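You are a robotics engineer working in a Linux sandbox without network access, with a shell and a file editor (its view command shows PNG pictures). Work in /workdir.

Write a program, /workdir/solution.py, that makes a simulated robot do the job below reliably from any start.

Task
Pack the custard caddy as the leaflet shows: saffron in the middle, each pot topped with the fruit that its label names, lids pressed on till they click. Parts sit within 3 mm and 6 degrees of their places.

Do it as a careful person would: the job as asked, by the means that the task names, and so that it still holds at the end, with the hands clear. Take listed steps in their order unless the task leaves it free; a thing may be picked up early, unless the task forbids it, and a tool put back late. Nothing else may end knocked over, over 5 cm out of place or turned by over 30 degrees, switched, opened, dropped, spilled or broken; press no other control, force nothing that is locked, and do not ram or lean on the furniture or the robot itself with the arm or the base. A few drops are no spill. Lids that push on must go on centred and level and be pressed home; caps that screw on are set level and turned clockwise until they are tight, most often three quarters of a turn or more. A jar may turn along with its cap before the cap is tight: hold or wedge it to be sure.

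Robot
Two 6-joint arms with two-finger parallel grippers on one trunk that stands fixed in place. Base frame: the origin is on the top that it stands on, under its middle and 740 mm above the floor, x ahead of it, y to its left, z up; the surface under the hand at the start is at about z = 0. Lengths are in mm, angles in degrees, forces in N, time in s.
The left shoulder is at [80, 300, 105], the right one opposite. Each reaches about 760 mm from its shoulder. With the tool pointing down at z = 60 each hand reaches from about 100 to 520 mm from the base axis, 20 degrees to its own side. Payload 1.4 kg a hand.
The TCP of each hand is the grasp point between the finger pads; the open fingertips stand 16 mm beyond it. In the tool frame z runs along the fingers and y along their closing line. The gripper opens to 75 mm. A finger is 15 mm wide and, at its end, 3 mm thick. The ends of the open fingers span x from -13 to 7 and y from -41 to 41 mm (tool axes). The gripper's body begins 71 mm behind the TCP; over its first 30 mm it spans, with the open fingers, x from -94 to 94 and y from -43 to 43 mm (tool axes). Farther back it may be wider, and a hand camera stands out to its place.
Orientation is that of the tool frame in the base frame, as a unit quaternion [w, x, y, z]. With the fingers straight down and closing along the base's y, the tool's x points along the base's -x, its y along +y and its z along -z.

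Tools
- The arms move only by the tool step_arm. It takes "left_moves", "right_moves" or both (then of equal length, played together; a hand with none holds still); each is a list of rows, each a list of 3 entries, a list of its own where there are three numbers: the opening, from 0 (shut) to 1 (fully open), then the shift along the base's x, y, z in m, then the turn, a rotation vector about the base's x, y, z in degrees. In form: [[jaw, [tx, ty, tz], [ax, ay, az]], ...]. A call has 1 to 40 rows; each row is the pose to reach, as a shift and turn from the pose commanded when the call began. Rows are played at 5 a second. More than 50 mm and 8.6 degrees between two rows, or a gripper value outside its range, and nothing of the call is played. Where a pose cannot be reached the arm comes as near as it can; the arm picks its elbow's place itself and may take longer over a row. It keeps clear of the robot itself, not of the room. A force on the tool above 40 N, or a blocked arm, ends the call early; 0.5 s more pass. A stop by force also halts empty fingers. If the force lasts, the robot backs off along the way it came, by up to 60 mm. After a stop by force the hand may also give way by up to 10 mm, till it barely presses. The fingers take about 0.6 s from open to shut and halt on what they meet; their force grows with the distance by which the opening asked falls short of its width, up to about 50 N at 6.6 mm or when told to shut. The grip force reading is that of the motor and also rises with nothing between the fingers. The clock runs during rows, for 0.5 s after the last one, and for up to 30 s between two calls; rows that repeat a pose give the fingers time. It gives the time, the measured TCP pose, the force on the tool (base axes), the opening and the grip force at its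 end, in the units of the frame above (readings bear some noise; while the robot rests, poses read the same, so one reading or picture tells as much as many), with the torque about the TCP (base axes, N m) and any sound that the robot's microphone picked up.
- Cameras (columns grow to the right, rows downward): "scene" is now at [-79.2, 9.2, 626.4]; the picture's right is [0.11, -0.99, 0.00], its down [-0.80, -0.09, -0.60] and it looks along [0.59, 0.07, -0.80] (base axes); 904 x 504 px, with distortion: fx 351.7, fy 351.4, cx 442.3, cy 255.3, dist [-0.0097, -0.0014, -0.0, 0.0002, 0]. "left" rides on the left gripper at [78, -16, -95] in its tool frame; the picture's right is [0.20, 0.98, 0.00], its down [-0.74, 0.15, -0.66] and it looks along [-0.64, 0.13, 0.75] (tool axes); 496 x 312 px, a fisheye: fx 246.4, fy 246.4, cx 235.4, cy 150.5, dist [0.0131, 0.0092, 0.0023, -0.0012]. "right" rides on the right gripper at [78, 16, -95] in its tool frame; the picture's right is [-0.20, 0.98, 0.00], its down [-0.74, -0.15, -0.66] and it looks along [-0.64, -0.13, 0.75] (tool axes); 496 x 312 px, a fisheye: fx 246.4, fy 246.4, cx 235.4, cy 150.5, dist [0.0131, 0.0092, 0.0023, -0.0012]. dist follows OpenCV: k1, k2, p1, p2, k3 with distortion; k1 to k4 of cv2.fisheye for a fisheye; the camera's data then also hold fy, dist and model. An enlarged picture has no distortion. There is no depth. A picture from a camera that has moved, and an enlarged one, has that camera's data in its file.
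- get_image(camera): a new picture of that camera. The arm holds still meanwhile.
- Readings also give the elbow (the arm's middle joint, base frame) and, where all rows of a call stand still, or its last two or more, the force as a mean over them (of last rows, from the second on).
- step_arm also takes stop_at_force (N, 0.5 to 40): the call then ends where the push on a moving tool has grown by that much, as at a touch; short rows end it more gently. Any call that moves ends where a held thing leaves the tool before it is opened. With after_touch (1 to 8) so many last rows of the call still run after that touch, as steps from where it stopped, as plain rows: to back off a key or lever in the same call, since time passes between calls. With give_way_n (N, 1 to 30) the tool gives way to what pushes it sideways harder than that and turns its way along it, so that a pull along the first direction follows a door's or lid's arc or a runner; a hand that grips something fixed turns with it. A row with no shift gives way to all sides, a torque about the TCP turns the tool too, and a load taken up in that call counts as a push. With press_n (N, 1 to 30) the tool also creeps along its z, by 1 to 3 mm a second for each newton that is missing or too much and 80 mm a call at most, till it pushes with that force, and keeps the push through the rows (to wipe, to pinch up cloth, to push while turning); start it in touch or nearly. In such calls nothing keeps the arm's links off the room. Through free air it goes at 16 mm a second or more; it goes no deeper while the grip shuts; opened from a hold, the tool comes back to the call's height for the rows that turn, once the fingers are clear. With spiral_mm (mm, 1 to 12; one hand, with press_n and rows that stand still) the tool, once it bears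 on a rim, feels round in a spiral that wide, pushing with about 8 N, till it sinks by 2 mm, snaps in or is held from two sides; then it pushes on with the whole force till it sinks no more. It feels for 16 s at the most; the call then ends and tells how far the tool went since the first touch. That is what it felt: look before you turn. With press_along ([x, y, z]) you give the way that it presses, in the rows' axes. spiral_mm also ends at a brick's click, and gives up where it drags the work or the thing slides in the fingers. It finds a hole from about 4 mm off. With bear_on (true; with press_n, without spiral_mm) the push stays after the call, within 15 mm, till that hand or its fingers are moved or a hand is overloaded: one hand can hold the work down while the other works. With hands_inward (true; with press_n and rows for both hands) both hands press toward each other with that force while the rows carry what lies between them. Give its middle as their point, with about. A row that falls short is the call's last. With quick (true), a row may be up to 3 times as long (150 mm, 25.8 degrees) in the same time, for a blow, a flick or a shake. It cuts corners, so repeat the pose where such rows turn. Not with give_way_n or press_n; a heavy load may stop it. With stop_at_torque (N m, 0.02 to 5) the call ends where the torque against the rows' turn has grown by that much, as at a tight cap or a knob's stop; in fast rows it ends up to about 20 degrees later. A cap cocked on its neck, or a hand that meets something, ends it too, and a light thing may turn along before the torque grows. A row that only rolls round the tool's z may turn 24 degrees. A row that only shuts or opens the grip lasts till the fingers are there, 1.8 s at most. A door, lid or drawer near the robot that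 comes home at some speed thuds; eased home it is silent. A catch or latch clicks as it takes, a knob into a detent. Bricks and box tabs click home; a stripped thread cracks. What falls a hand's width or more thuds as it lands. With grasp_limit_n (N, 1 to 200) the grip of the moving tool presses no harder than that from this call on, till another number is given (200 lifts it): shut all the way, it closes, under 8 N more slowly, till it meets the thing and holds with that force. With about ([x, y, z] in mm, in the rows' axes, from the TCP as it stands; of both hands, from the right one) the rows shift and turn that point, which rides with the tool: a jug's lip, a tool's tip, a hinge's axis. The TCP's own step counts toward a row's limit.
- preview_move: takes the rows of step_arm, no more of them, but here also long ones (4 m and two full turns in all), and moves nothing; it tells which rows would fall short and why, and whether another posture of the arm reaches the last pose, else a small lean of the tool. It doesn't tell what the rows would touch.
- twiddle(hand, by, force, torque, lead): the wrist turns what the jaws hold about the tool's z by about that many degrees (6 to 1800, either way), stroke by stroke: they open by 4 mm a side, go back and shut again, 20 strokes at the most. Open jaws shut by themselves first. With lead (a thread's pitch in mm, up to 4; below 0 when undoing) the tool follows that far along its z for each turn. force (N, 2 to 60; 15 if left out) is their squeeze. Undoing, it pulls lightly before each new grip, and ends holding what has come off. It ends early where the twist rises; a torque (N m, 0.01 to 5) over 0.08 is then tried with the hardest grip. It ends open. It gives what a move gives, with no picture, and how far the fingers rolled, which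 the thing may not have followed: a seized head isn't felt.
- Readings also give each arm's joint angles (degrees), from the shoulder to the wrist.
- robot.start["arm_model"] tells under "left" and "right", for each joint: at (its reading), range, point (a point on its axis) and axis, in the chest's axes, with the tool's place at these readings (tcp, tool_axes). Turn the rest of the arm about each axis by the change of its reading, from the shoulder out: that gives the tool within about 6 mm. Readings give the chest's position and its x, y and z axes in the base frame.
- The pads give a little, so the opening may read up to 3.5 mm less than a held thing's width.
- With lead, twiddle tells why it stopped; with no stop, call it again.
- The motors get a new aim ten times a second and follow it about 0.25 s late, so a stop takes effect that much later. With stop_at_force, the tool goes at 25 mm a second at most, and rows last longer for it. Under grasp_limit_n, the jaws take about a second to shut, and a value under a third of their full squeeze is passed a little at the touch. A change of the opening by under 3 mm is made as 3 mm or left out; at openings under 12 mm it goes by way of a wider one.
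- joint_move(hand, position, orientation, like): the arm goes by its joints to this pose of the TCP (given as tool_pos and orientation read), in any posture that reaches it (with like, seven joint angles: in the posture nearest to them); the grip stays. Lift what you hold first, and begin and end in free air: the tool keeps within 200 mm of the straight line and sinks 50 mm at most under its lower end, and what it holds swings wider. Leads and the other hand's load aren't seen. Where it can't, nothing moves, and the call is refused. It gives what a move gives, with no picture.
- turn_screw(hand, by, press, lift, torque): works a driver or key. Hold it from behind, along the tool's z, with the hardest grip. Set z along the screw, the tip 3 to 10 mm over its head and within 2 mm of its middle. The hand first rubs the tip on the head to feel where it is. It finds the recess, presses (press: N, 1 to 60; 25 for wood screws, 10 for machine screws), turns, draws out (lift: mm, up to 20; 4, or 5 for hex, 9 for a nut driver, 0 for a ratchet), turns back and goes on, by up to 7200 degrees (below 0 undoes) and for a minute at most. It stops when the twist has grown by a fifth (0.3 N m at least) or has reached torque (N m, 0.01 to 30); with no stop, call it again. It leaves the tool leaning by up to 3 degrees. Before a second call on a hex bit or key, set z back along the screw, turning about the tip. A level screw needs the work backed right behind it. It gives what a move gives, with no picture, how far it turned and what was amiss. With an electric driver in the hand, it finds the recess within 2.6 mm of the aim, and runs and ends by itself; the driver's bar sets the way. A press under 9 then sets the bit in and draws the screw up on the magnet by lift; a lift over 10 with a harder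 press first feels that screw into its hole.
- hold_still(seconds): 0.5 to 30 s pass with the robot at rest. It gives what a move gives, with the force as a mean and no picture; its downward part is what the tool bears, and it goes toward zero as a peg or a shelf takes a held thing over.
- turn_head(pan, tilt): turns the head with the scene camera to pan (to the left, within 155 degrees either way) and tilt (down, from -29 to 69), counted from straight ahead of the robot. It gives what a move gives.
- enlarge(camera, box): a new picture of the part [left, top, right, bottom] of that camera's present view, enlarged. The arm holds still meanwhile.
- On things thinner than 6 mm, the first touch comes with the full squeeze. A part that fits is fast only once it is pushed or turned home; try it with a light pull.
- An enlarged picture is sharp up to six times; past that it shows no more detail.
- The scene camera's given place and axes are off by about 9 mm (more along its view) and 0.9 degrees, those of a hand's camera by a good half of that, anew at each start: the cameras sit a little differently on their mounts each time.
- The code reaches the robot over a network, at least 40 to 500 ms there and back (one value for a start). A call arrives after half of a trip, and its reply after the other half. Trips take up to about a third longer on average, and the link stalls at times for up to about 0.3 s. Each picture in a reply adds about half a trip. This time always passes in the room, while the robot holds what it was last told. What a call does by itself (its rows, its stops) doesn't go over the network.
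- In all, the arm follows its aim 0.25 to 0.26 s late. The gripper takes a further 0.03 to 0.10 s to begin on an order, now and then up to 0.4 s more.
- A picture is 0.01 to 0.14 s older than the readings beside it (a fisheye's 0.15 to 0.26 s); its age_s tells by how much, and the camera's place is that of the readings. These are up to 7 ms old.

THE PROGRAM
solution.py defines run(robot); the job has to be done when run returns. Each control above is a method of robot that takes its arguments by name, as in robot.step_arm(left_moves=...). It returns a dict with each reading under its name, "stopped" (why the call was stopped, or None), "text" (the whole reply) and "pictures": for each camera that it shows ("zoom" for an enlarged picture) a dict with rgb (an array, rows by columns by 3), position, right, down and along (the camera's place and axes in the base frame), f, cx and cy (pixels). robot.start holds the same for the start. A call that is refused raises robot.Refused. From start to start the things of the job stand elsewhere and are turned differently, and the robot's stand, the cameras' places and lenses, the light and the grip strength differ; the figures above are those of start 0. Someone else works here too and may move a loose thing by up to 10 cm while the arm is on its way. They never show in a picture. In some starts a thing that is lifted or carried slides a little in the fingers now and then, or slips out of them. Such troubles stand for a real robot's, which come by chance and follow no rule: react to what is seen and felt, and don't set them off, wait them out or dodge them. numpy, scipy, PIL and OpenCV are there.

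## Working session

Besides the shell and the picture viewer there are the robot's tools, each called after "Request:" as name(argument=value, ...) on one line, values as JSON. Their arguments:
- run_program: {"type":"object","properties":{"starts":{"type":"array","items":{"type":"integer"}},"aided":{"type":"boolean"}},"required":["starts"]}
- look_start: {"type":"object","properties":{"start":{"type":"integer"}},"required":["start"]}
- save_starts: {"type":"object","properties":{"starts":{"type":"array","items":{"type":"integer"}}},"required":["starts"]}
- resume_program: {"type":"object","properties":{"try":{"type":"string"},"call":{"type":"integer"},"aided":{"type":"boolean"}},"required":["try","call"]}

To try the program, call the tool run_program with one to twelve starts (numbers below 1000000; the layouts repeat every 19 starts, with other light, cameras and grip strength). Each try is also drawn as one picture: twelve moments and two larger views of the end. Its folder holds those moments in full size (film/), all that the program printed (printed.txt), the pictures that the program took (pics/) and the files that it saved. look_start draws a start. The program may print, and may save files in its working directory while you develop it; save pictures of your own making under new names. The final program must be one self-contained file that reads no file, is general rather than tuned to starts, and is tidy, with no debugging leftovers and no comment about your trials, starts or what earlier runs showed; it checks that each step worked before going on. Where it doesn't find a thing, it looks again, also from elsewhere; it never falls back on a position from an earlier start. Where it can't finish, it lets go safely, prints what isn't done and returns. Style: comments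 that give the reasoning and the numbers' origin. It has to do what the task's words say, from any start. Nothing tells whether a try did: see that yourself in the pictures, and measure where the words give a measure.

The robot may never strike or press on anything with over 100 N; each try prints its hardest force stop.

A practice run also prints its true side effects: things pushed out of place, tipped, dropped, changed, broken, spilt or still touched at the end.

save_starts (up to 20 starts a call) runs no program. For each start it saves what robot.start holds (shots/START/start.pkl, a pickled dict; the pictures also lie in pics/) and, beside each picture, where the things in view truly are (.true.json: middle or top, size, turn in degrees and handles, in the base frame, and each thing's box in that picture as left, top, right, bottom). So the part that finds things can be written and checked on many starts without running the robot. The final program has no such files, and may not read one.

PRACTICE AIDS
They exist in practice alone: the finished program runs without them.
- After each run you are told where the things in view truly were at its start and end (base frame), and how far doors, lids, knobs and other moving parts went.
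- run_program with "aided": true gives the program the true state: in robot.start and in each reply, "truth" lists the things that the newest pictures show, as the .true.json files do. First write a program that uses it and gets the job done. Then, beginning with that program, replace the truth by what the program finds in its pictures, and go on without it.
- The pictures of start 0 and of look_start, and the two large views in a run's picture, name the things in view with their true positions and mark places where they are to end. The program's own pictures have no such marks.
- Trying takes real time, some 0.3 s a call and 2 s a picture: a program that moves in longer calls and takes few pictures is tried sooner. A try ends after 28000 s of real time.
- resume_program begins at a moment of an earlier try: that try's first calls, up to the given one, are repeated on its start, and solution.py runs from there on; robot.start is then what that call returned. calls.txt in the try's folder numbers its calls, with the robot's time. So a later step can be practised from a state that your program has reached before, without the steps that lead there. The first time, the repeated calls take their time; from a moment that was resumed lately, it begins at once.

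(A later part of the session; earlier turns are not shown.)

```bash
cd /workdir && ls -la . src dev tmp | head -120 && wc -l src/*.py
```

```text
.:
total 96
drwxr-xr-x 10 agent agent  4096 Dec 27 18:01 .
drwxr-xr-x 22 root  root   4096 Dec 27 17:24 ..
drwxr-xr-x  2 agent agent  4096 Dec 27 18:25 __pycache__
-rwxr-xr-x  1 agent agent   227 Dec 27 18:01 build.sh
drwxr-xr-x  3 agent agent  4096 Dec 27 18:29 dev
-rw-r--r--  1 agent agent   759 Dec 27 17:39 montage.py
drwxr-xr-x  2 agent agent  4096 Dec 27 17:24 pics
drwxr-xr-x 31 agent agent  4096 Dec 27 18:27 runs
drwxr-xr-x 27 agent agent  4096 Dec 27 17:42 shots
-rw-r--r--  1 agent agent 39620 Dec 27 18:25 solution.py
drwxr-xr-x  2 agent agent  4096 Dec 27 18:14 src
drwxr-xr-x  3 agent agent  4096 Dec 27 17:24 start0
drwxr-xr-x  2 agent agent  4096 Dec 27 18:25 tmp

dev:
total 148
drwxr-xr-x  3 agent agent  4096 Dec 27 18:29 .
drwxr-xr-x 10 agent agent  4096 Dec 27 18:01 ..
drwxr-xr-x  2 agent agent  4096 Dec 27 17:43 __pycache__
-rw-r--r--  1 agent agent  2946 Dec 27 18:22 bundle.py
-rw-r--r--  1 agent agent  1148 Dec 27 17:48 cad1.py
-rw-r--r--  1 agent agent  1884 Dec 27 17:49 cad2.py
-rw-r--r--  1 agent agent  1270 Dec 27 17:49 cad3.py
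-rw-r--r--  1 agent agent   958 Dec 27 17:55 cal0.py
-rw-r--r--  1 agent agent  1635 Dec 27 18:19 d.py
-rw-r--r--  1 agent agent  4491 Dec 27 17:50 eng0.py
-rw-r--r--  1 agent agent   984 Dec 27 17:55 fing0.py
-rw-r--r--  1 agent agent   796 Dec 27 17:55 fing1.py
-rw-r--r--  1 agent agent  1706 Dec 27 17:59 fing2.py
-rw-r--r--  1 agent agent  2274 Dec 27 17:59 hough.py
-rw-r--r--  1 agent agent   960 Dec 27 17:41 kin0.py
-rw-r--r--  1 agent agent  2411 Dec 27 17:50 kin1.py
-rw-r--r--  1 agent agent  4036 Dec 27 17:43 lib0.py
-rw-r--r--  1 agent agent   854 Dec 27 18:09 rec.py
-rw-r--r--  1 agent agent   644 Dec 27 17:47 rect.py
-rw-r--r--  1 agent agent  3086 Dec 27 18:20 sh1.py
-rw-r--r--  1 agent agent  2231 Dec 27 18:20 sh2.py
-rw-r--r--  1 agent agent  1043 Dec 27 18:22 sh3.py
-rw-r--r--  1 agent agent  1947 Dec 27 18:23 sh4.py
-rw-r--r--  1 agent agent 38374 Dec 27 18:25 sol.py
-rw-r--r--  1 agent agent  1651 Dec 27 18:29 sv.py
-rw-r--r--  1 agent agent  1550 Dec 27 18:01 t1.py
-rw-r--r--  1 agent agent   426 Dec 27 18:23 v1.py

src:
total 60
drwxr-xr-x  2 agent agent  4096 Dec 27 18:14 .
drwxr-xr-x 10 agent agent  4096 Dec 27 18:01 ..
-rw-r--r--  1 agent agent   228 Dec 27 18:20 00_head.py
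-rw-r--r--  1 agent agent  2841 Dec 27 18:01 10_geometry.py
-rw-r--r--  1 agent agent  6247 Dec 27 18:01 20_kinematics.py
-rw-r--r--  1 agent agent 13863 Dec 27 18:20 30_edges.py
-rw-r--r--  1 agent agent  2811 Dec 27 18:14 35_solids.py
-rw-r--r--  1 agent agent  2956 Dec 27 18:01 40_shapes.py
-rw-r--r--  1 agent agent  6676 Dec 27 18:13 50_robot.py
-rw-r--r--  1 agent agent  2752 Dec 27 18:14 60_room.py

tmp:
total 211500
drwxr-xr-x  2 agent agent     4096 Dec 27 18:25 .
drwxr-xr-x 10 agent agent     4096 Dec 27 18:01 ..
-rw-r--r--  1 agent agent    45489 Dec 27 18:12 a.png
-rw-r--r--  1 agent agent  1694563 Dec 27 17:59 b.png
-rw-r--r--  1 agent agent 68141792 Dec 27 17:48 cad1.pkl
-rw-r--r--  1 agent agent 68139702 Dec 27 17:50 cad2.pkl
-rw-r--r--  1 agent agent 68139702 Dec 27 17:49 cad2k.pkl
-rw-r--r--  1 agent agent     1489 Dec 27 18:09 e1.py
-rw-r--r--  1 agent agent      951 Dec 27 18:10 e2.py
-rw-r--r--  1 agent agent     3828 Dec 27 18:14 e3.py
-rw-r--r--  1 agent agent     1246 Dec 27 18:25 e4.py
-rw-r--r--  1 agent agent      659 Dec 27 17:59 fing.pkl
-rw-r--r--  1 agent agent  2460646 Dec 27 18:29 m0.png
-rw-r--r--  1 agent agent  3928747 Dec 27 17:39 m1.png
-rw-r--r--  1 agent agent  3972737 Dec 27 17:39 m2.png
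-rw-r--r--  1 agent agent      663 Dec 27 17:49 o1
-rw-r--r--  1 agent agent      754 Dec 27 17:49 o2
    8 src/00_head.py
   95 src/10_geometry.py
  136 src/20_kinematics.py
  276 src/30_edges.py
   60 src/35_solids.py
   64 src/40_shapes.py
  149 src/50_robot.py
   66 src/60_room.py
  854 total
```

```bash
cd /workdir && cat src/00_head.py src/10_geometry.py src/20_kinematics.py
```

```text
"""Pack the custard caddy."""
import cv2
import numpy as np
from scipy.ndimage import gaussian_filter1d
from scipy.optimize import least_squares
from scipy.spatial import ConvexHull
from scipy.spatial.transform import Rotation


# ---------------------------------------------------------------------------
# Geometry. Lengths are in mm and angles in radians; a pose is a 4 x 4 matrix.
# Most helpers also take stacks of poses.
# ---------------------------------------------------------------------------

DEG = np.pi / 180
X, Y, UP = np.eye(3)


class Trouble(Exception):
    """A step didn't work; the message says which."""


def norm(v):
    return np.linalg.norm(v, axis=-1)


def unit(v):
    return v / (norm(v)[..., None] + 1e-12)


def rot(turn):
    turn = np.asarray(turn, float)
    return Rotation.from_rotvec(turn.reshape(-1, 3)).as_matrix().reshape(turn.shape + (3,))


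def rot_about(axis, angle):
    return rot(np.asarray(angle, float)[..., None] * axis)


def turn_of(R):
    return Rotation.from_matrix(R.reshape(-1, 3, 3)).as_rotvec().reshape(R.shape[:-1])


def pose(R=np.eye(3), p=(0, 0, 0)):
    R, p = np.asarray(R, float), np.asarray(p, float)
    T = np.zeros(np.broadcast_shapes(R.shape[:-2], p.shape[:-1]) + (4, 4))
    T[..., :3, :3], T[..., :3, 3], T[..., 3, 3] = R, p, 1
    return T


def inv(T):
    R = np.swapaxes(T[..., :3, :3], -1, -2)
    return pose(R, -(R @ T[..., :3, 3:])[..., 0])


def place_of(T, points):
    """Points (n x 3, or one) of frame T in the frame that T is given in."""
    points = np.asarray(points, float)
    if points.ndim == 1:
        return T[..., :3, :3] @ points + T[..., :3, 3]
    return points @ np.swapaxes(T[..., :3, :3], -1, -2) + T[..., None, :3, 3]


def shifted(T, shift):
    return pose(T[..., :3, :3], T[..., :3, 3] + shift)


def moved(T, step):
    """T shifted by step[:3] and turned about its own origin by step[3:], in outer axes."""
    return pose(rot(step[..., 3:]) @ T[..., :3, :3], T[..., :3, 3] + step[..., :3])


def step_between(A, B):
    """The step that moves A onto B."""
    turn = turn_of(B[..., :3, :3] @ np.swapaxes(A[..., :3, :3], -1, -2))
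    return np.concatenate([B[..., :3, 3] - A[..., :3, 3], turn], -1)


def standing(x, y, z, yaw=0.0):
    return pose(rot_about(UP, yaw), np.stack(np.broadcast_arrays(x, y, z), -1))


def tilt_of(T):
    return np.arccos(np.clip(T[..., 2, 2], -1, 1))


def least_turn(a, b):
    """The smallest rotation that takes direction a to direction b."""
    axis = np.cross(a, b)
    if norm(axis) < 1e-9 and a @ b < 0:
        return rot(np.pi * unit(np.cross(a, X if abs(a[0]) < 0.9 else Y)))
    return rot(unit(axis) * np.arctan2(norm(axis), a @ b))


def tool_axes(heading, lean):
    """Fingers down and closing level, their tips swung by `lean` toward `heading`."""
    return rot_about(UP, heading) @ rot_about(Y, -np.asarray(lean)) @ np.diag([-1.0, 1.0, -1.0])


def grid(*axes):
    """All combinations of the given values, one flat array for each axis."""
    return [a.ravel() for a in np.meshgrid(*axes, indexing="ij")]


# ---------------------------------------------------------------------------
# Kinematics. The numbers are robot.start["arm_model"] turned to the posture
# with the upper arm upright and the forearm and tool level, counted from the
# foot of the first axis. The dummy third joint is left out.
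# ---------------------------------------------------------------------------

FOOT = {"left": np.array([60.0, 300, 0]), "right": np.array([60.0, -300, 0])}
JOINT_AT = np.array([[0, 0, 64], [20, 0, 105], [20, 0, 369], [265, 0, 429],
                     [339.1, 0, 429], [339.1, 0, 429]])
JOINT_AXIS = np.array([UP, Y, Y, Y, UP, X])
TOOL_AT_ZERO = pose([[0, 0, 1], [0, 1, 0], [-1, 0, 0]], [505.4, 0, 385])
WRIST_IN_TOOL = place_of(inv(TOOL_AT_ZERO), JOINT_AT[5])
UPPER_ARM, FOREARM, WRIST_LINK = 264.0, np.hypot(245, 60), 74.1
ELBOW_STRAIGHT = -np.arctan2(245, 60)
# The joints' ranges, less a few degrees for corrections; the elbow stays 14 degrees from straight.
JOINT_LOW = np.array([-140, -80, -62, -84, -80, -112]) * DEG
JOINT_HIGH = np.array([140, 110, 78, 84, 80, 112]) * DEG
# Rough link weights (N) and centres; they only shape the sag, whose size is calibrated.
LINK_WEIGHT = [0, 14.4, 9.6, 4.6, 3.9, 5.9]
LINK_CENTRE = np.array([[0, 0, 80], [20, 0, 237], [142, 0, 399], [302, 0, 429],
                        [339, 0, 429], [405, 0, 429]])


def link_poses(q):
    """How each of the six links has moved from the zero posture."""
    T, links = np.eye(4), []
    for k in range(6):
        R = rot_about(JOINT_AXIS[k], q[..., k])
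        T = T @ pose(R, JOINT_AT[k] - R @ JOINT_AT[k])
        links.append(T)
    return links


def forward(q):
    return link_poses(q)[5] @ TOOL_AT_ZERO


def inverse(T):
    """Joint angles (elbow up) for tool poses. Too far away gives a straight elbow."""
    wrist = place_of(T, WRIST_IN_TOOL)
    yaw = np.arctan2(wrist[..., 1], wrist[..., 0])
    R = rot_about(UP, -yaw) @ T[..., :3, :3] @ TOOL_AT_ZERO[:3, :3].T
    pitch = np.arctan2(-R[..., 2, 0], R[..., 0, 0])
    pitch = np.where(pitch < -np.pi / 2, pitch + 2 * np.pi, pitch)
    out = norm(wrist[..., :2]) - WRIST_LINK * np.cos(pitch) - JOINT_AT[1, 0]
    up = wrist[..., 2] + WRIST_LINK * np.sin(pitch) - JOINT_AT[1, 2]
    bend = np.arccos(np.clip((out ** 2 + up ** 2 - UPPER_ARM ** 2 - FOREARM ** 2)
                             / (2 * UPPER_ARM * FOREARM), -1, 1))
    shoulder = np.arctan2(out, up) - np.arctan2(FOREARM * np.sin(bend),
                                                UPPER_ARM + FOREARM * np.cos(bend))
    elbow = bend + ELBOW_STRAIGHT
    return np.stack([yaw, shoulder, elbow, pitch - shoulder - elbow,
                     np.arcsin(np.clip(R[..., 1, 0], -1, 1)),
                     np.arctan2(-R[..., 1, 2], R[..., 1, 1])], -1)


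def gravity_torques(q):
    """The torque (N m) of the arm's own weight about each joint."""
    links = link_poses(q)
    moment, weight, torques = 0.0, 0.0, []
    for k in range(5, -1, -1):
        moment = moment + LINK_WEIGHT[k] * place_of(links[k], LINK_CENTRE[k])
        weight += LINK_WEIGHT[k]
        lever = moment - weight * place_of(links[k], JOINT_AT[k])
        torques.append(np.sum(np.cross(lever, -UP) * (links[k][..., :3, :3] @ JOINT_AXIS[k]), -1))
    return np.stack(torques[::-1], -1) / 1000


class ArmModel:
    """Turns the motors' readings into the true tool pose, and back.

    The errors are a misplaced camera (6 numbers), the joints' zeros (6), their sag under
    load (6) and a misplaced foot (6). Before any picture each is taken to lie within SPREAD
    of USUAL: the sizes that the robot's description gives, and a sag of some tenths of a
    degree per N m in the small wrist motors.
    """

    USUAL = np.r_[np.zeros(12), np.array([0, 0.03, 0.05, 0.3, 0.3, 0]) * DEG, np.zeros(6)]
    SPREAD = np.r_[[6.0] * 3, [0.5 * DEG] * 3, np.array([1.5, 0.7, 0.8, 2.5, 1.5, 1.8]) * DEG,
                   np.array([0.01, 0.03, 0.06, 0.15, 0.15, 0.01]) * DEG,
                   [8.0, 8.0, 4.0], np.array([0.6, 0.8, 1.2]) * DEG]

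    def __init__(self, side, given_mount, errors=USUAL):
        self.side, self.given_mount, self.errors = side, given_mount, errors
        self.mount = moved(given_mount, errors[:6])
        self.given_foot = pose(p=FOOT[side])
        self.foot = moved(self.given_foot, errors[18:])

    def bend(self, q):
        return self.errors[6:12] + self.errors[12:18] * gravity_torques(q)

    def joints_read(self, reading):
        return inverse(inv(self.given_foot) @ reading)

    def reading_at(self, q):
        return self.given_foot @ forward(q)

    def tool_at(self, q):
        return self.foot @ forward(q + self.bend(q))

    def joints_for(self, tool):
        """The readings of the joints that put the tool truly at this pose."""
        q = inverse(inv(self.foot) @ tool)
        return q - self.bend(q - self.errors[6:12])

    def slack(self, tool):
        """How far the joints stay from their limits there; negative if out of reach."""
        q = self.joints_for(tool)
        room = np.minimum(q - JOINT_LOW, JOINT_HIGH - q).min(-1)
        bent = inverse(inv(self.foot) @ tool)[..., 2] > ELBOW_STRAIGHT + 10 * DEG
        return np.where(bent, room, -1.0)

    def calibrated(self, sightings, fingers):
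        """The model that best explains (joint readings, true camera pose) pairs.

        `fingers` is the Fit of the tool in the camera's picture, if there is one. A pose is
        trusted to 0.5 mm and 0.15 degrees: the rounding of the readings and the joints' play.
        """
        q = np.array([s[0] for s in sightings])
        seen = np.array([s[1] for s in sightings])
        noise = np.r_[[0.5] * 3, [0.15 * DEG] * 3]

        def trial(z):
            return ArmModel(self.side, self.given_mount, self.USUAL + z * self.SPREAD)

        def misfit(z):
            model = trial(z)
            parts = [z, (step_between(seen, model.tool_at(q) @ model.mount) / noise).ravel()]
            if fingers is not None:
                parts.append(fingers.weight @ step_between(fingers.pose, inv(model.mount)))
            return np.concatenate(parts)

        start = (self.errors - self.USUAL) / self.SPREAD
        return trial(least_squares(misfit, start, loss="soft_l1", f_scale=2.0).x)
```

```bash
cd /workdir && cat src/30_edges.py src/35_solids.py src/40_shapes.py
```

```text
# ---------------------------------------------------------------------------
# Fitting shapes to pictures. A shape lists samples of the edges that it shows
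# to an eye, one a row: the point, the direction along the edge, a direction
# across it, and the change of log(R, G, B) expected on crossing that way.
# Ratios of colour don't depend on the light. The change may be ANY (sign and
# hue unknown), and a change of no hue counts as brightness alone.
# ---------------------------------------------------------------------------

POINT, ALONG, ACROSS, CHANGE = slice(0, 3), slice(3, 6), slice(6, 9), slice(9, 12)


def any_change(size):
    """An edge of about this contrast whose background is unknown."""
    return [size, np.nan, np.nan]


def edge_rows(points, along, across, change):
    return np.hstack([np.broadcast_to(np.asarray(a, float), points.shape)
                      for a in (points, along, across, change)])


def line(a, b, across, count, change):
    a, b = np.asarray(a, float), np.asarray(b, float)
    share = (np.arange(count)[:, None] + 1) / (count + 1)
    return edge_rows(a + share * (b - a), unit(b - a), across, change)


def rectangle(x0, x1, y0, y1, z, spacing, change):
    nx, ny = max(2, round((x1 - x0) / spacing)), max(2, round((y1 - y0) / spacing))
    return np.vstack([line((x0, y0, z), (x1, y0, z), -Y, nx, change),
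                      line((x0, y1, z), (x1, y1, z), Y, nx, change),
                      line((x0, y0, z), (x0, y1, z), -X, ny, change),
                      line((x1, y0, z), (x1, y1, z), X, ny, change)])


def arc(radius, z, change, eye=X, span=(0, 180), count=48, centre=(0, 0)):
    """The part of a level circle that lies `span` degrees either way from the eye's side."""
    angle = (np.arange(count) + 0.5) * 360 / count - 180
    angle = angle[(abs(angle) >= span[0]) & (abs(angle) <= span[1])] * DEG
    angle = angle + np.arctan2(eye[1], eye[0])
    out = np.stack([np.cos(angle), np.sin(angle), 0 * angle], 1)
    return edge_rows(radius * out + [centre[0], centre[1], z], np.cross(UP, out), out, change)


class Convex:
    """The hull of some points, its faces coloured by `paint(centres, normals)`.

    Colours are logarithms against the white of the table and the boards. The edges that show
    are the outline, and the creases between faces of unlike colour.
    """

    def __init__(self, cloud, paint, count):
        hull = ConvexHull(cloud)
        self.cloud, self.count, self.planes = cloud[hull.vertices], count, hull.equations
        self.centres = cloud[hull.simplices].mean(1)
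        self.colours = np.broadcast_to(paint(self.centres, self.planes[:, :3]), self.centres.shape)
        face, corner = np.nonzero(hull.neighbors > np.arange(len(self.planes))[:, None])
        self.faces = np.stack([face, hull.neighbors[face, corner]], 1)
        self.starts = cloud[hull.simplices[face, (corner + 1) % 3]]
        self.spans = cloud[hull.simplices[face, (corner + 2) % 3]] - self.starts
        self.crease = norm(np.diff(self.colours[self.faces], axis=1)[:, 0]) > 0.15

    def edges(self, eye):
        facing = (self.planes @ np.r_[eye, 1] > 0)[self.faces]
        shown = np.flatnonzero((facing[:, 0] != facing[:, 1]) | (facing[:, 0] & self.crease))
        ends = np.cumsum(norm(np.cross(self.spans[shown], unit(self.starts[shown] - eye))))
        at = (np.arange(self.count) + 0.5) * ends[-1] / self.count
        pick = np.searchsorted(ends, at)
        k = shown[pick]
        share = (ends[pick] - at) / np.diff(ends, prepend=0)[pick]
        points = self.starts[k] + share[:, None] * self.spans[k]
        near, far = np.where(facing[k, :1], self.faces[k], self.faces[k, ::-1]).T
        across = unit(np.cross(self.spans[k], points - eye))
        across *= np.sign(np.sum(across * (points - self.centres[near]), 1))[:, None]
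        change = facing[k].all(1)[:, None] * self.colours[far] - self.colours[near]
        return edge_rows(points, unit(np.cross(across, points - eye)), across, change)


class View:
    """An enlarged picture (these have no distortion) and the pose of its camera."""

    def __init__(self, picture, camera):
        self.rgb = np.asarray(picture["rgb"])
        self.f, self.centre = picture["f"], np.array([picture["cx"], picture["cy"]])
        self.size = np.array(self.rgb.shape[1::-1])
        self.camera = camera
        self.hidden = np.zeros(self.rgb.shape[:2], np.uint8)
        self._logs = {}

    @property
    def eye(self):
        return self.camera[:3, 3]

    def log(self, blur):
        """The smoothed picture's logarithm; 10 is added to quieten the grain in the dark."""
        if blur not in self._logs:
            self._logs[blur] = np.log(cv2.GaussianBlur(self.rgb.astype(np.float32), (0, 0), blur) + 10)
        return self._logs[blur]

    def depth(self, points):
        return (points - self.eye) @ self.camera[:3, 2]

    def project(self, points):
        local = (points - self.eye) @ self.camera[:3, :3]
        return self.centre + self.f * local[..., :2] / np.maximum(local[..., 2:], 1.0)

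    def ray(self, pixel):
        flat = (np.asarray(pixel, float) - self.centre) / self.f
        return unit(flat @ self.camera[:3, :2].T + self.camera[:3, 2])

    def point_at_height(self, pixel, z):
        ray = self.ray(pixel)
        return self.eye + ray * (z - self.eye[2]) / np.minimum(ray[..., 2:], -1e-3)

    def shows(self, pixels):
        inside = np.all((pixels > 2) & (pixels < self.size - 3), -1)
        at = np.clip(np.rint(pixels), 0, self.size - 1).astype(int)
        return inside & (self.hidden[at[..., 1], at[..., 0]] == 0)

    def paint(self, mask, points, margin=0.0):
        """Fills the silhouette of convex points, widened by `margin` mm, in a mask."""
        points = points[self.depth(points) > 15]
        if len(points) >= 3:
            hull = cv2.convexHull(np.clip(self.project(points), -9000, 9000).astype(np.int32))
            cv2.fillConvexPoly(mask, hull, 1)
            width = round(2 * margin * self.f / self.depth(points).mean())
            if width > 1:
                cv2.polylines(mask, [hull], True, 1, min(width, 200))
        return mask

    def hide(self, points, margin=0.0):
        self.paint(self.hidden, points, margin)


class Crossings:
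    """For one shape in one view: how much of an edge there is along each sample's normal."""

    def __init__(self, shape, T, view, basis, reach):
        rows = shape.edges(place_of(inv(T), view.eye))
        self.expected = len(rows)
        rows = rows[view.shows(view.project(place_of(T, rows[:, POINT])))]
        self.view, self.points = view, rows[:, POINT]
        points = place_of(T, self.points)
        self.pixels = view.project(points)
        along = unit(view.project(points + 0.05 * rows[:, ALONG] @ T[:3, :3].T) - self.pixels)
        across = view.project(points + 0.05 * rows[:, ACROSS] @ T[:3, :3].T) - self.pixels
        self.normal = along @ np.array([[0.0, 1], [-1, 0]])
        self.normal *= np.sign(np.sum(self.normal * across, 1))[:, None]
        self.slopes = self.slopes_at(T, basis)
        # Sample no finer than the shape's own detail, so that big soft edges look sharp.
        self.pixels_per_mm = view.f / max(view.depth(T[:3, 3]), 40.0)
        self.pitch = float(np.clip(np.round(2 * shape.detail * self.pixels_per_mm) / 2, 1, 4))
        wanted = reach * self.pixels_per_mm if reach else 2.5 * norm(self.slopes).max(initial=0)
        self.half = int(np.clip(wanted / self.pitch, 3, 90))
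        self.strength = self.measure(along, rows[:, CHANGE]) if len(rows) else np.zeros((0, 2 * self.half + 1))

    def offsets_at(self, T):
        moved_to = self.view.project(place_of(T, self.points))
        return np.sum((moved_to - self.pixels) * self.normal, -1)

    def slopes_at(self, T, basis):
        return ((self.offsets_at(moved(T, 1e-3 * basis.T)) - self.offsets_at(T)) / 1e-3).T

    def measure(self, along, change):
        steps = np.arange(-self.half - 1, self.half + 2)[:, None] * self.pitch
        colours = 0.0
        for side in (-1.5, 0.0, 1.5):
            at = self.pixels[:, None] + steps * self.normal[:, None] + side * self.pitch * along[:, None]
            colours = colours + cv2.remap(self.view.log(0.7 * self.pitch), at.astype(np.float32), None,
                                          cv2.INTER_LINEAR, borderMode=cv2.BORDER_REPLICATE) / 3
        jump = colours[:, 2:] - colours[:, :-2]
        free = np.isnan(change[:, 1])
        change = np.nan_to_num(change)
        # Shadows change the brightness alone, so where the hue changes brightness counts for less.
        grey = change.mean(1, keepdims=True)
        damping = 0.55 * (norm(change - grey) > 0.2 * norm(change))[:, None] * ~free[:, None]
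        change = change - damping * grey
        jump = jump - damping[:, None] * jump.mean(2, keepdims=True)
        like = np.einsum("nsc,nc->ns", jump, unit(change))
        unlike = np.sqrt(np.maximum(norm(jump) ** 2 - like ** 2, 0))
        strength = np.where(free[:, None], norm(jump), np.maximum(like - 0.6 * unlike, 0))
        # Blur spreads an edge over some four samples, so one jump holds about half of it.
        return strength / (0.5 * norm(change)[:, None])

    def nearest(self, width):
        """The best edge within about `width` samples of each sample: offset (px) and strength."""
        s, k = self.strength, np.arange(len(self.strength))
        peak = (s[:, 1:-1] >= s[:, :-2]) & (s[:, 1:-1] > s[:, 2:])
        near = np.exp(-0.5 * (np.arange(1 - self.half, self.half) / width) ** 2)
        j = np.argmax(np.tanh(s[:, 1:-1]) * peak * near, 1) + 1
        left, top, right = s[k, j - 1], s[k, j], s[k, j + 1]
        fine = np.clip(0.5 * (left - right) / np.minimum(left - 2 * top + right, -1e-9), -0.5, 0.5)
        return (j - self.half + fine) * self.pitch, top * peak[k, j - 1]


class Fit:
    """A fitted pose, the share of the edges in view that were found, and the share in view.

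    `weight` times a step from the pose gives that step in standard deviations.
    """

    def __init__(self, T, score=0.0, shown=0.0, weight=np.zeros((6, 6))):
        self.pose, self.score, self.shown, self.weight = T, score, shown, weight


def freedom(shift, turn=0.0, axes=np.eye(3), lever=(0, 0, 0)):
    """Columns: the steps of one standard deviation that a fit may make.

    Shifts (mm) and turns (degrees) count along `axes`; the turns are about the point that
    lies at `lever` from the shape's origin.
    """
    shifts = (axes * np.broadcast_to(shift, 3)).T
    turns = (axes * np.broadcast_to(turn, 3) * DEG).T
    steps = np.vstack([np.hstack([shifts, 0 * shifts]),
                       np.hstack([np.cross(lever, turns), turns])])
    return steps[norm(steps) > 0].T


def search(shape, T, views, basis, rng):
    """Random search, coarse to fine, for the step that lays most samples on edges."""
    crossings = [Crossings(shape, T, view, basis, None) for view in views]
    count = basis.shape[1]
    mean, spread = np.zeros(count), np.eye(count)
    for share in (0.12, 0.08, 0.05, 0.03, 0.02):
        trials = mean + rng.standard_normal((700, count)) @ spread.T
        trials[0] = mean
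        total, samples = np.zeros(len(trials)), 1
        for c in crossings:
            blur = max(0.8, share * c.half / 2.5)
            strength = gaussian_filter1d(np.tanh(c.strength ** 2), blur, axis=1) * max(1.0, blur)
            strength[:, [0, -1]] = 0
            at = np.clip(np.rint(trials @ c.slopes.T / c.pitch).astype(int) + c.half, 0, 2 * c.half)
            total += strength[np.arange(len(strength)), at].sum(1)
            samples += len(strength)
        best = trials[np.argsort(0.004 * np.sum(trials ** 2, 1) - total / samples)[:24]]
        mean = best[:5].mean(0)
        spread = np.linalg.cholesky((best - mean).T @ (best - mean) / 20 + 1e-4 * np.eye(count))
    return moved(T, basis @ mean)


def refine(shape, T, views, basis, prior):
    """Gauss-Newton on the nearest edges, in ever narrower windows, held gently to `prior`."""
    unbasis = np.linalg.pinv(basis)
    for width in (4.0, 2.5, 1.5, 1.0, 1.0):
        crossings = [Crossings(shape, T, view, basis, 3 * width * shape.detail + 1e-3) for view in views]
        found = [c.nearest(width) for c in crossings]
        slopes = np.vstack([c.slopes / c.pitch for c in crossings])
        offset = np.concatenate([f[0] / c.pitch for f, c in zip(found, crossings)])
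        trust = np.tanh(np.concatenate([f[1] for f in found]) ** 2)
        drift, z = unbasis @ step_between(prior, T), np.zeros(basis.shape[1])
        for _ in range(4):
            # Neighbouring samples err alike, so each is given an error of a whole sample.
            weights = trust / (1 + ((offset - slopes @ z) / (0.5 * width)) ** 2)
            z = np.linalg.solve(slopes.T @ (weights[:, None] * slopes) + np.eye(len(z)),
                                slopes.T @ (weights * offset) - drift)
        T = moved(T, basis @ z)
    hits = trust * np.exp(-0.5 * (offset - slopes @ z) ** 2)
    values, vectors = np.linalg.eigh(slopes.T @ (weights[:, None] * slopes))
    return Fit(T, hits.sum() / max(len(hits), 12), len(hits) / sum(c.expected for c in crossings),
               (vectors * np.sqrt(np.maximum(values, 0))).T @ unbasis)


def fit(shape, guesses, views, basis, tries=1):
    """The best Fit of a shape in these views, from one or more guesses at its pose."""
    rng, best = np.random.default_rng(0), None
    for guess in np.reshape(guesses, (-1, 4, 4)):
        for _ in range(tries):
            T = guess
            for share in (1.0, 0.4):
                T = search(shape, T, views, share * basis, rng)
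            result = refine(shape, T, views, basis, guess)
            if best is None or result.score * result.shown > best.score * best.shown:
                best = result
    return best



# ---------------------------------------------------------------------------
# Solids, for keeping clear of things and for knowing what hides what.
# ---------------------------------------------------------------------------

def ring(radius, z, count=24):
    angle = np.arange(count) * 2 * np.pi / count
    return np.stack([radius * np.cos(angle), radius * np.sin(angle), z + 0 * angle], 1)


def block(low, high, spacing):
    """Points all over the surface of a box."""
    axes = [np.linspace(a, b, 1 + int(np.ceil((b - a) / spacing))) for a, b in zip(low, high)]
    points = np.stack(grid(*axes), 1)
    return points[np.any((points == low) | (points == high), 1)]


class Prism:
    """An upright box, or with `rounded` a cylinder, between two corners."""

    def __init__(self, low, high, rounded=False):
        low, high = np.array(low, float), np.array(high, float)
        self.middle, self.half = (low + high) / 2, (high - low) / 2
        self.radius = self.half[:2].min() if rounded else 0.0
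        self.core = self.half[:2] - self.radius
        corners = np.stack(grid([-1, 1], [-1, 1], [-1, 1]), 1) * np.r_[self.core, self.half[2]]
        self.cloud = np.unique((self.middle + corners[:, None] + ring(self.radius, 0, 16)).reshape(-1, 3), axis=0)

    def distance(self, points):
        """Signed distance from the surface, negative inside."""
        offset = abs(points - self.middle)
        flat = offset[..., :2] - self.core
        side = norm(np.maximum(flat, 0)) + np.minimum(flat.max(-1), 0) - self.radius
        end = offset[..., 2] - self.half[2]
        return np.hypot(np.maximum(side, 0), np.maximum(end, 0)) + np.minimum(np.maximum(side, end), 0)


def cylinder(radius, low, high):
    return Prism((-radius, -radius, low), (radius, radius, high), rounded=True)


# A finger's sections as measured in the hand's pictures: z, back x, front x, thickness.
FINGER = np.array([[16.5, -7, 6, 3], [3, -18, 6.5, 5], [-12, -31, 7, 7.5], [-35, -52, 8, 17], [-60, -70, 11, 28]])
# The gripper's body lies behind the fingers; the wrist's motors follow it up to 270 mm from the TCP.
BODY = np.vstack([block((-94, -45, -180), (12, 45, -71), 28), block((-84, -40, -270), (-4, 40, -215), 45)])
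CAMERA_CASE = block((-15, -15, -28), (15, 15, 4), 16)


def finger_points(opening):
    points = []
    for z in (16.5, 10, 3, -4, -12, -23, -35, -48, -60):
        back, front, thickness = (np.interp(-z, -FINGER[:, 0], column) for column in FINGER[:, 1:].T)
        x, y, side = grid(np.linspace(back, front, 2 + int((front - back) / 12)), [0, thickness], [-1, 1])
        points.append(np.stack([x, side * (opening / 2 + y), z + 0 * x], 1))
    return np.vstack(points)


def hand_points(opening, mount):
    return np.vstack([finger_points(opening), BODY, place_of(mount, CAMERA_CASE)])

# ---------------------------------------------------------------------------
# The shapes. Sizes and colour changes were measured in enlarged pictures from
# several sides. `detail` (mm) is the step at which a shape's edges are sampled.
# ---------------------------------------------------------------------------

BRIGHTER = np.ones(3)
CADDY_TOP, WELL_FLOOR = 28.7, 9.0
# Each label's well (mm from the middle well) and its ink's colour against the wood.
WELLS = {"apple": (-50, 50), "banana": (50, 50), "strawberry": (-50, -50), "grape": (50, -50)}
INKS = {"apple": (-0.6, -0.25, -0.5), "banana": (0.15, 0.15, -0.4),
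        "strawberry": (-0.25, -0.75, -0.65), "grape": (-0.55, -0.75, -0.35)}


class Caddy:
    """Origin: on the table under the middle well; the labels read along x."""

    detail = 0.5

    def __init__(self, filled=()):
        rows = [rectangle(-100, 100, -105, 100, CADDY_TOP, 12, any_change(0.2))]
        if "tin" not in filled:
            rows.append(arc(18.55, 26.8, 0.25 * BRIGHTER, count=20))
        for name, (x, y) in WELLS.items():
            ink, middle = np.array(INKS[name]), 61 * np.sign(x)
            rows.append(rectangle(middle - 30.85, middle + 30.85, y - 50.85, y - 34.15, 29.2, 6, -ink))
            # The yellow ring differs from the wood in hue alone, which the cameras smear.
            if name != "banana":
                rows.append(arc(33.4, 29, -0.7 * ink, count=28, centre=(x, y)))
                rows.append(arc(31.2, 29, 0.7 * ink, count=28, centre=(x, y)))
            if name not in filled:
                rows.append(arc(28.55, 26.8, 0.25 * BRIGHTER, count=28, centre=(x, y)))
        self.rows = np.vstack(rows)

    def edges(self, eye):
        return self.rows


class Fingers:
    """The dark outline of the fingers as their own camera sees it; origin: the TCP."""

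    detail = 0.2
    # x, y beyond half the opening, z
    INNER = np.array([[-45.3, 1.8, -30], [-6.7, -0.1, 14.6], [5, 0.3, 16.4]])
    OUTER = np.array([[6.2, 2.9, 14], [6.15, 4.9, 3], [6.35, 7.5, -12], [7.1, 16.6, -35]])
    CORNERS = np.array([[-7, 0, 16], [6, 0, 16.5], [6, 3, 16], [-7, 3, 15], [6.4, 7.5, -12],
                        [8, 0, -12], [-30, 0, -12], [-30, 7.5, -12], [-70, 2, -60], [11, 2, -60],
                        [11, 30, -60], [-70, 30, -60]])

    def __init__(self, opening):
        rows, self.solids = [], []
        for side in (-1, 1):
            def placed(points):
                return (points + Y * opening / 2) * [1, side, 1]
            for nodes, counts, across in ((self.INNER, (16, 10), -side), (self.OUTER, (8, 6, 8), side)):
                nodes = placed(nodes)
                rows += [line(a, b, across * Y, n, 0.5 * BRIGHTER)
                         for a, b, n in zip(nodes, nodes[1:], counts)]
            self.solids += [placed(self.CORNERS[:8]), placed(self.CORNERS[4:])]
        self.rows = np.vstack(rows)

    def edges(self, eye):
        return self.rows
```

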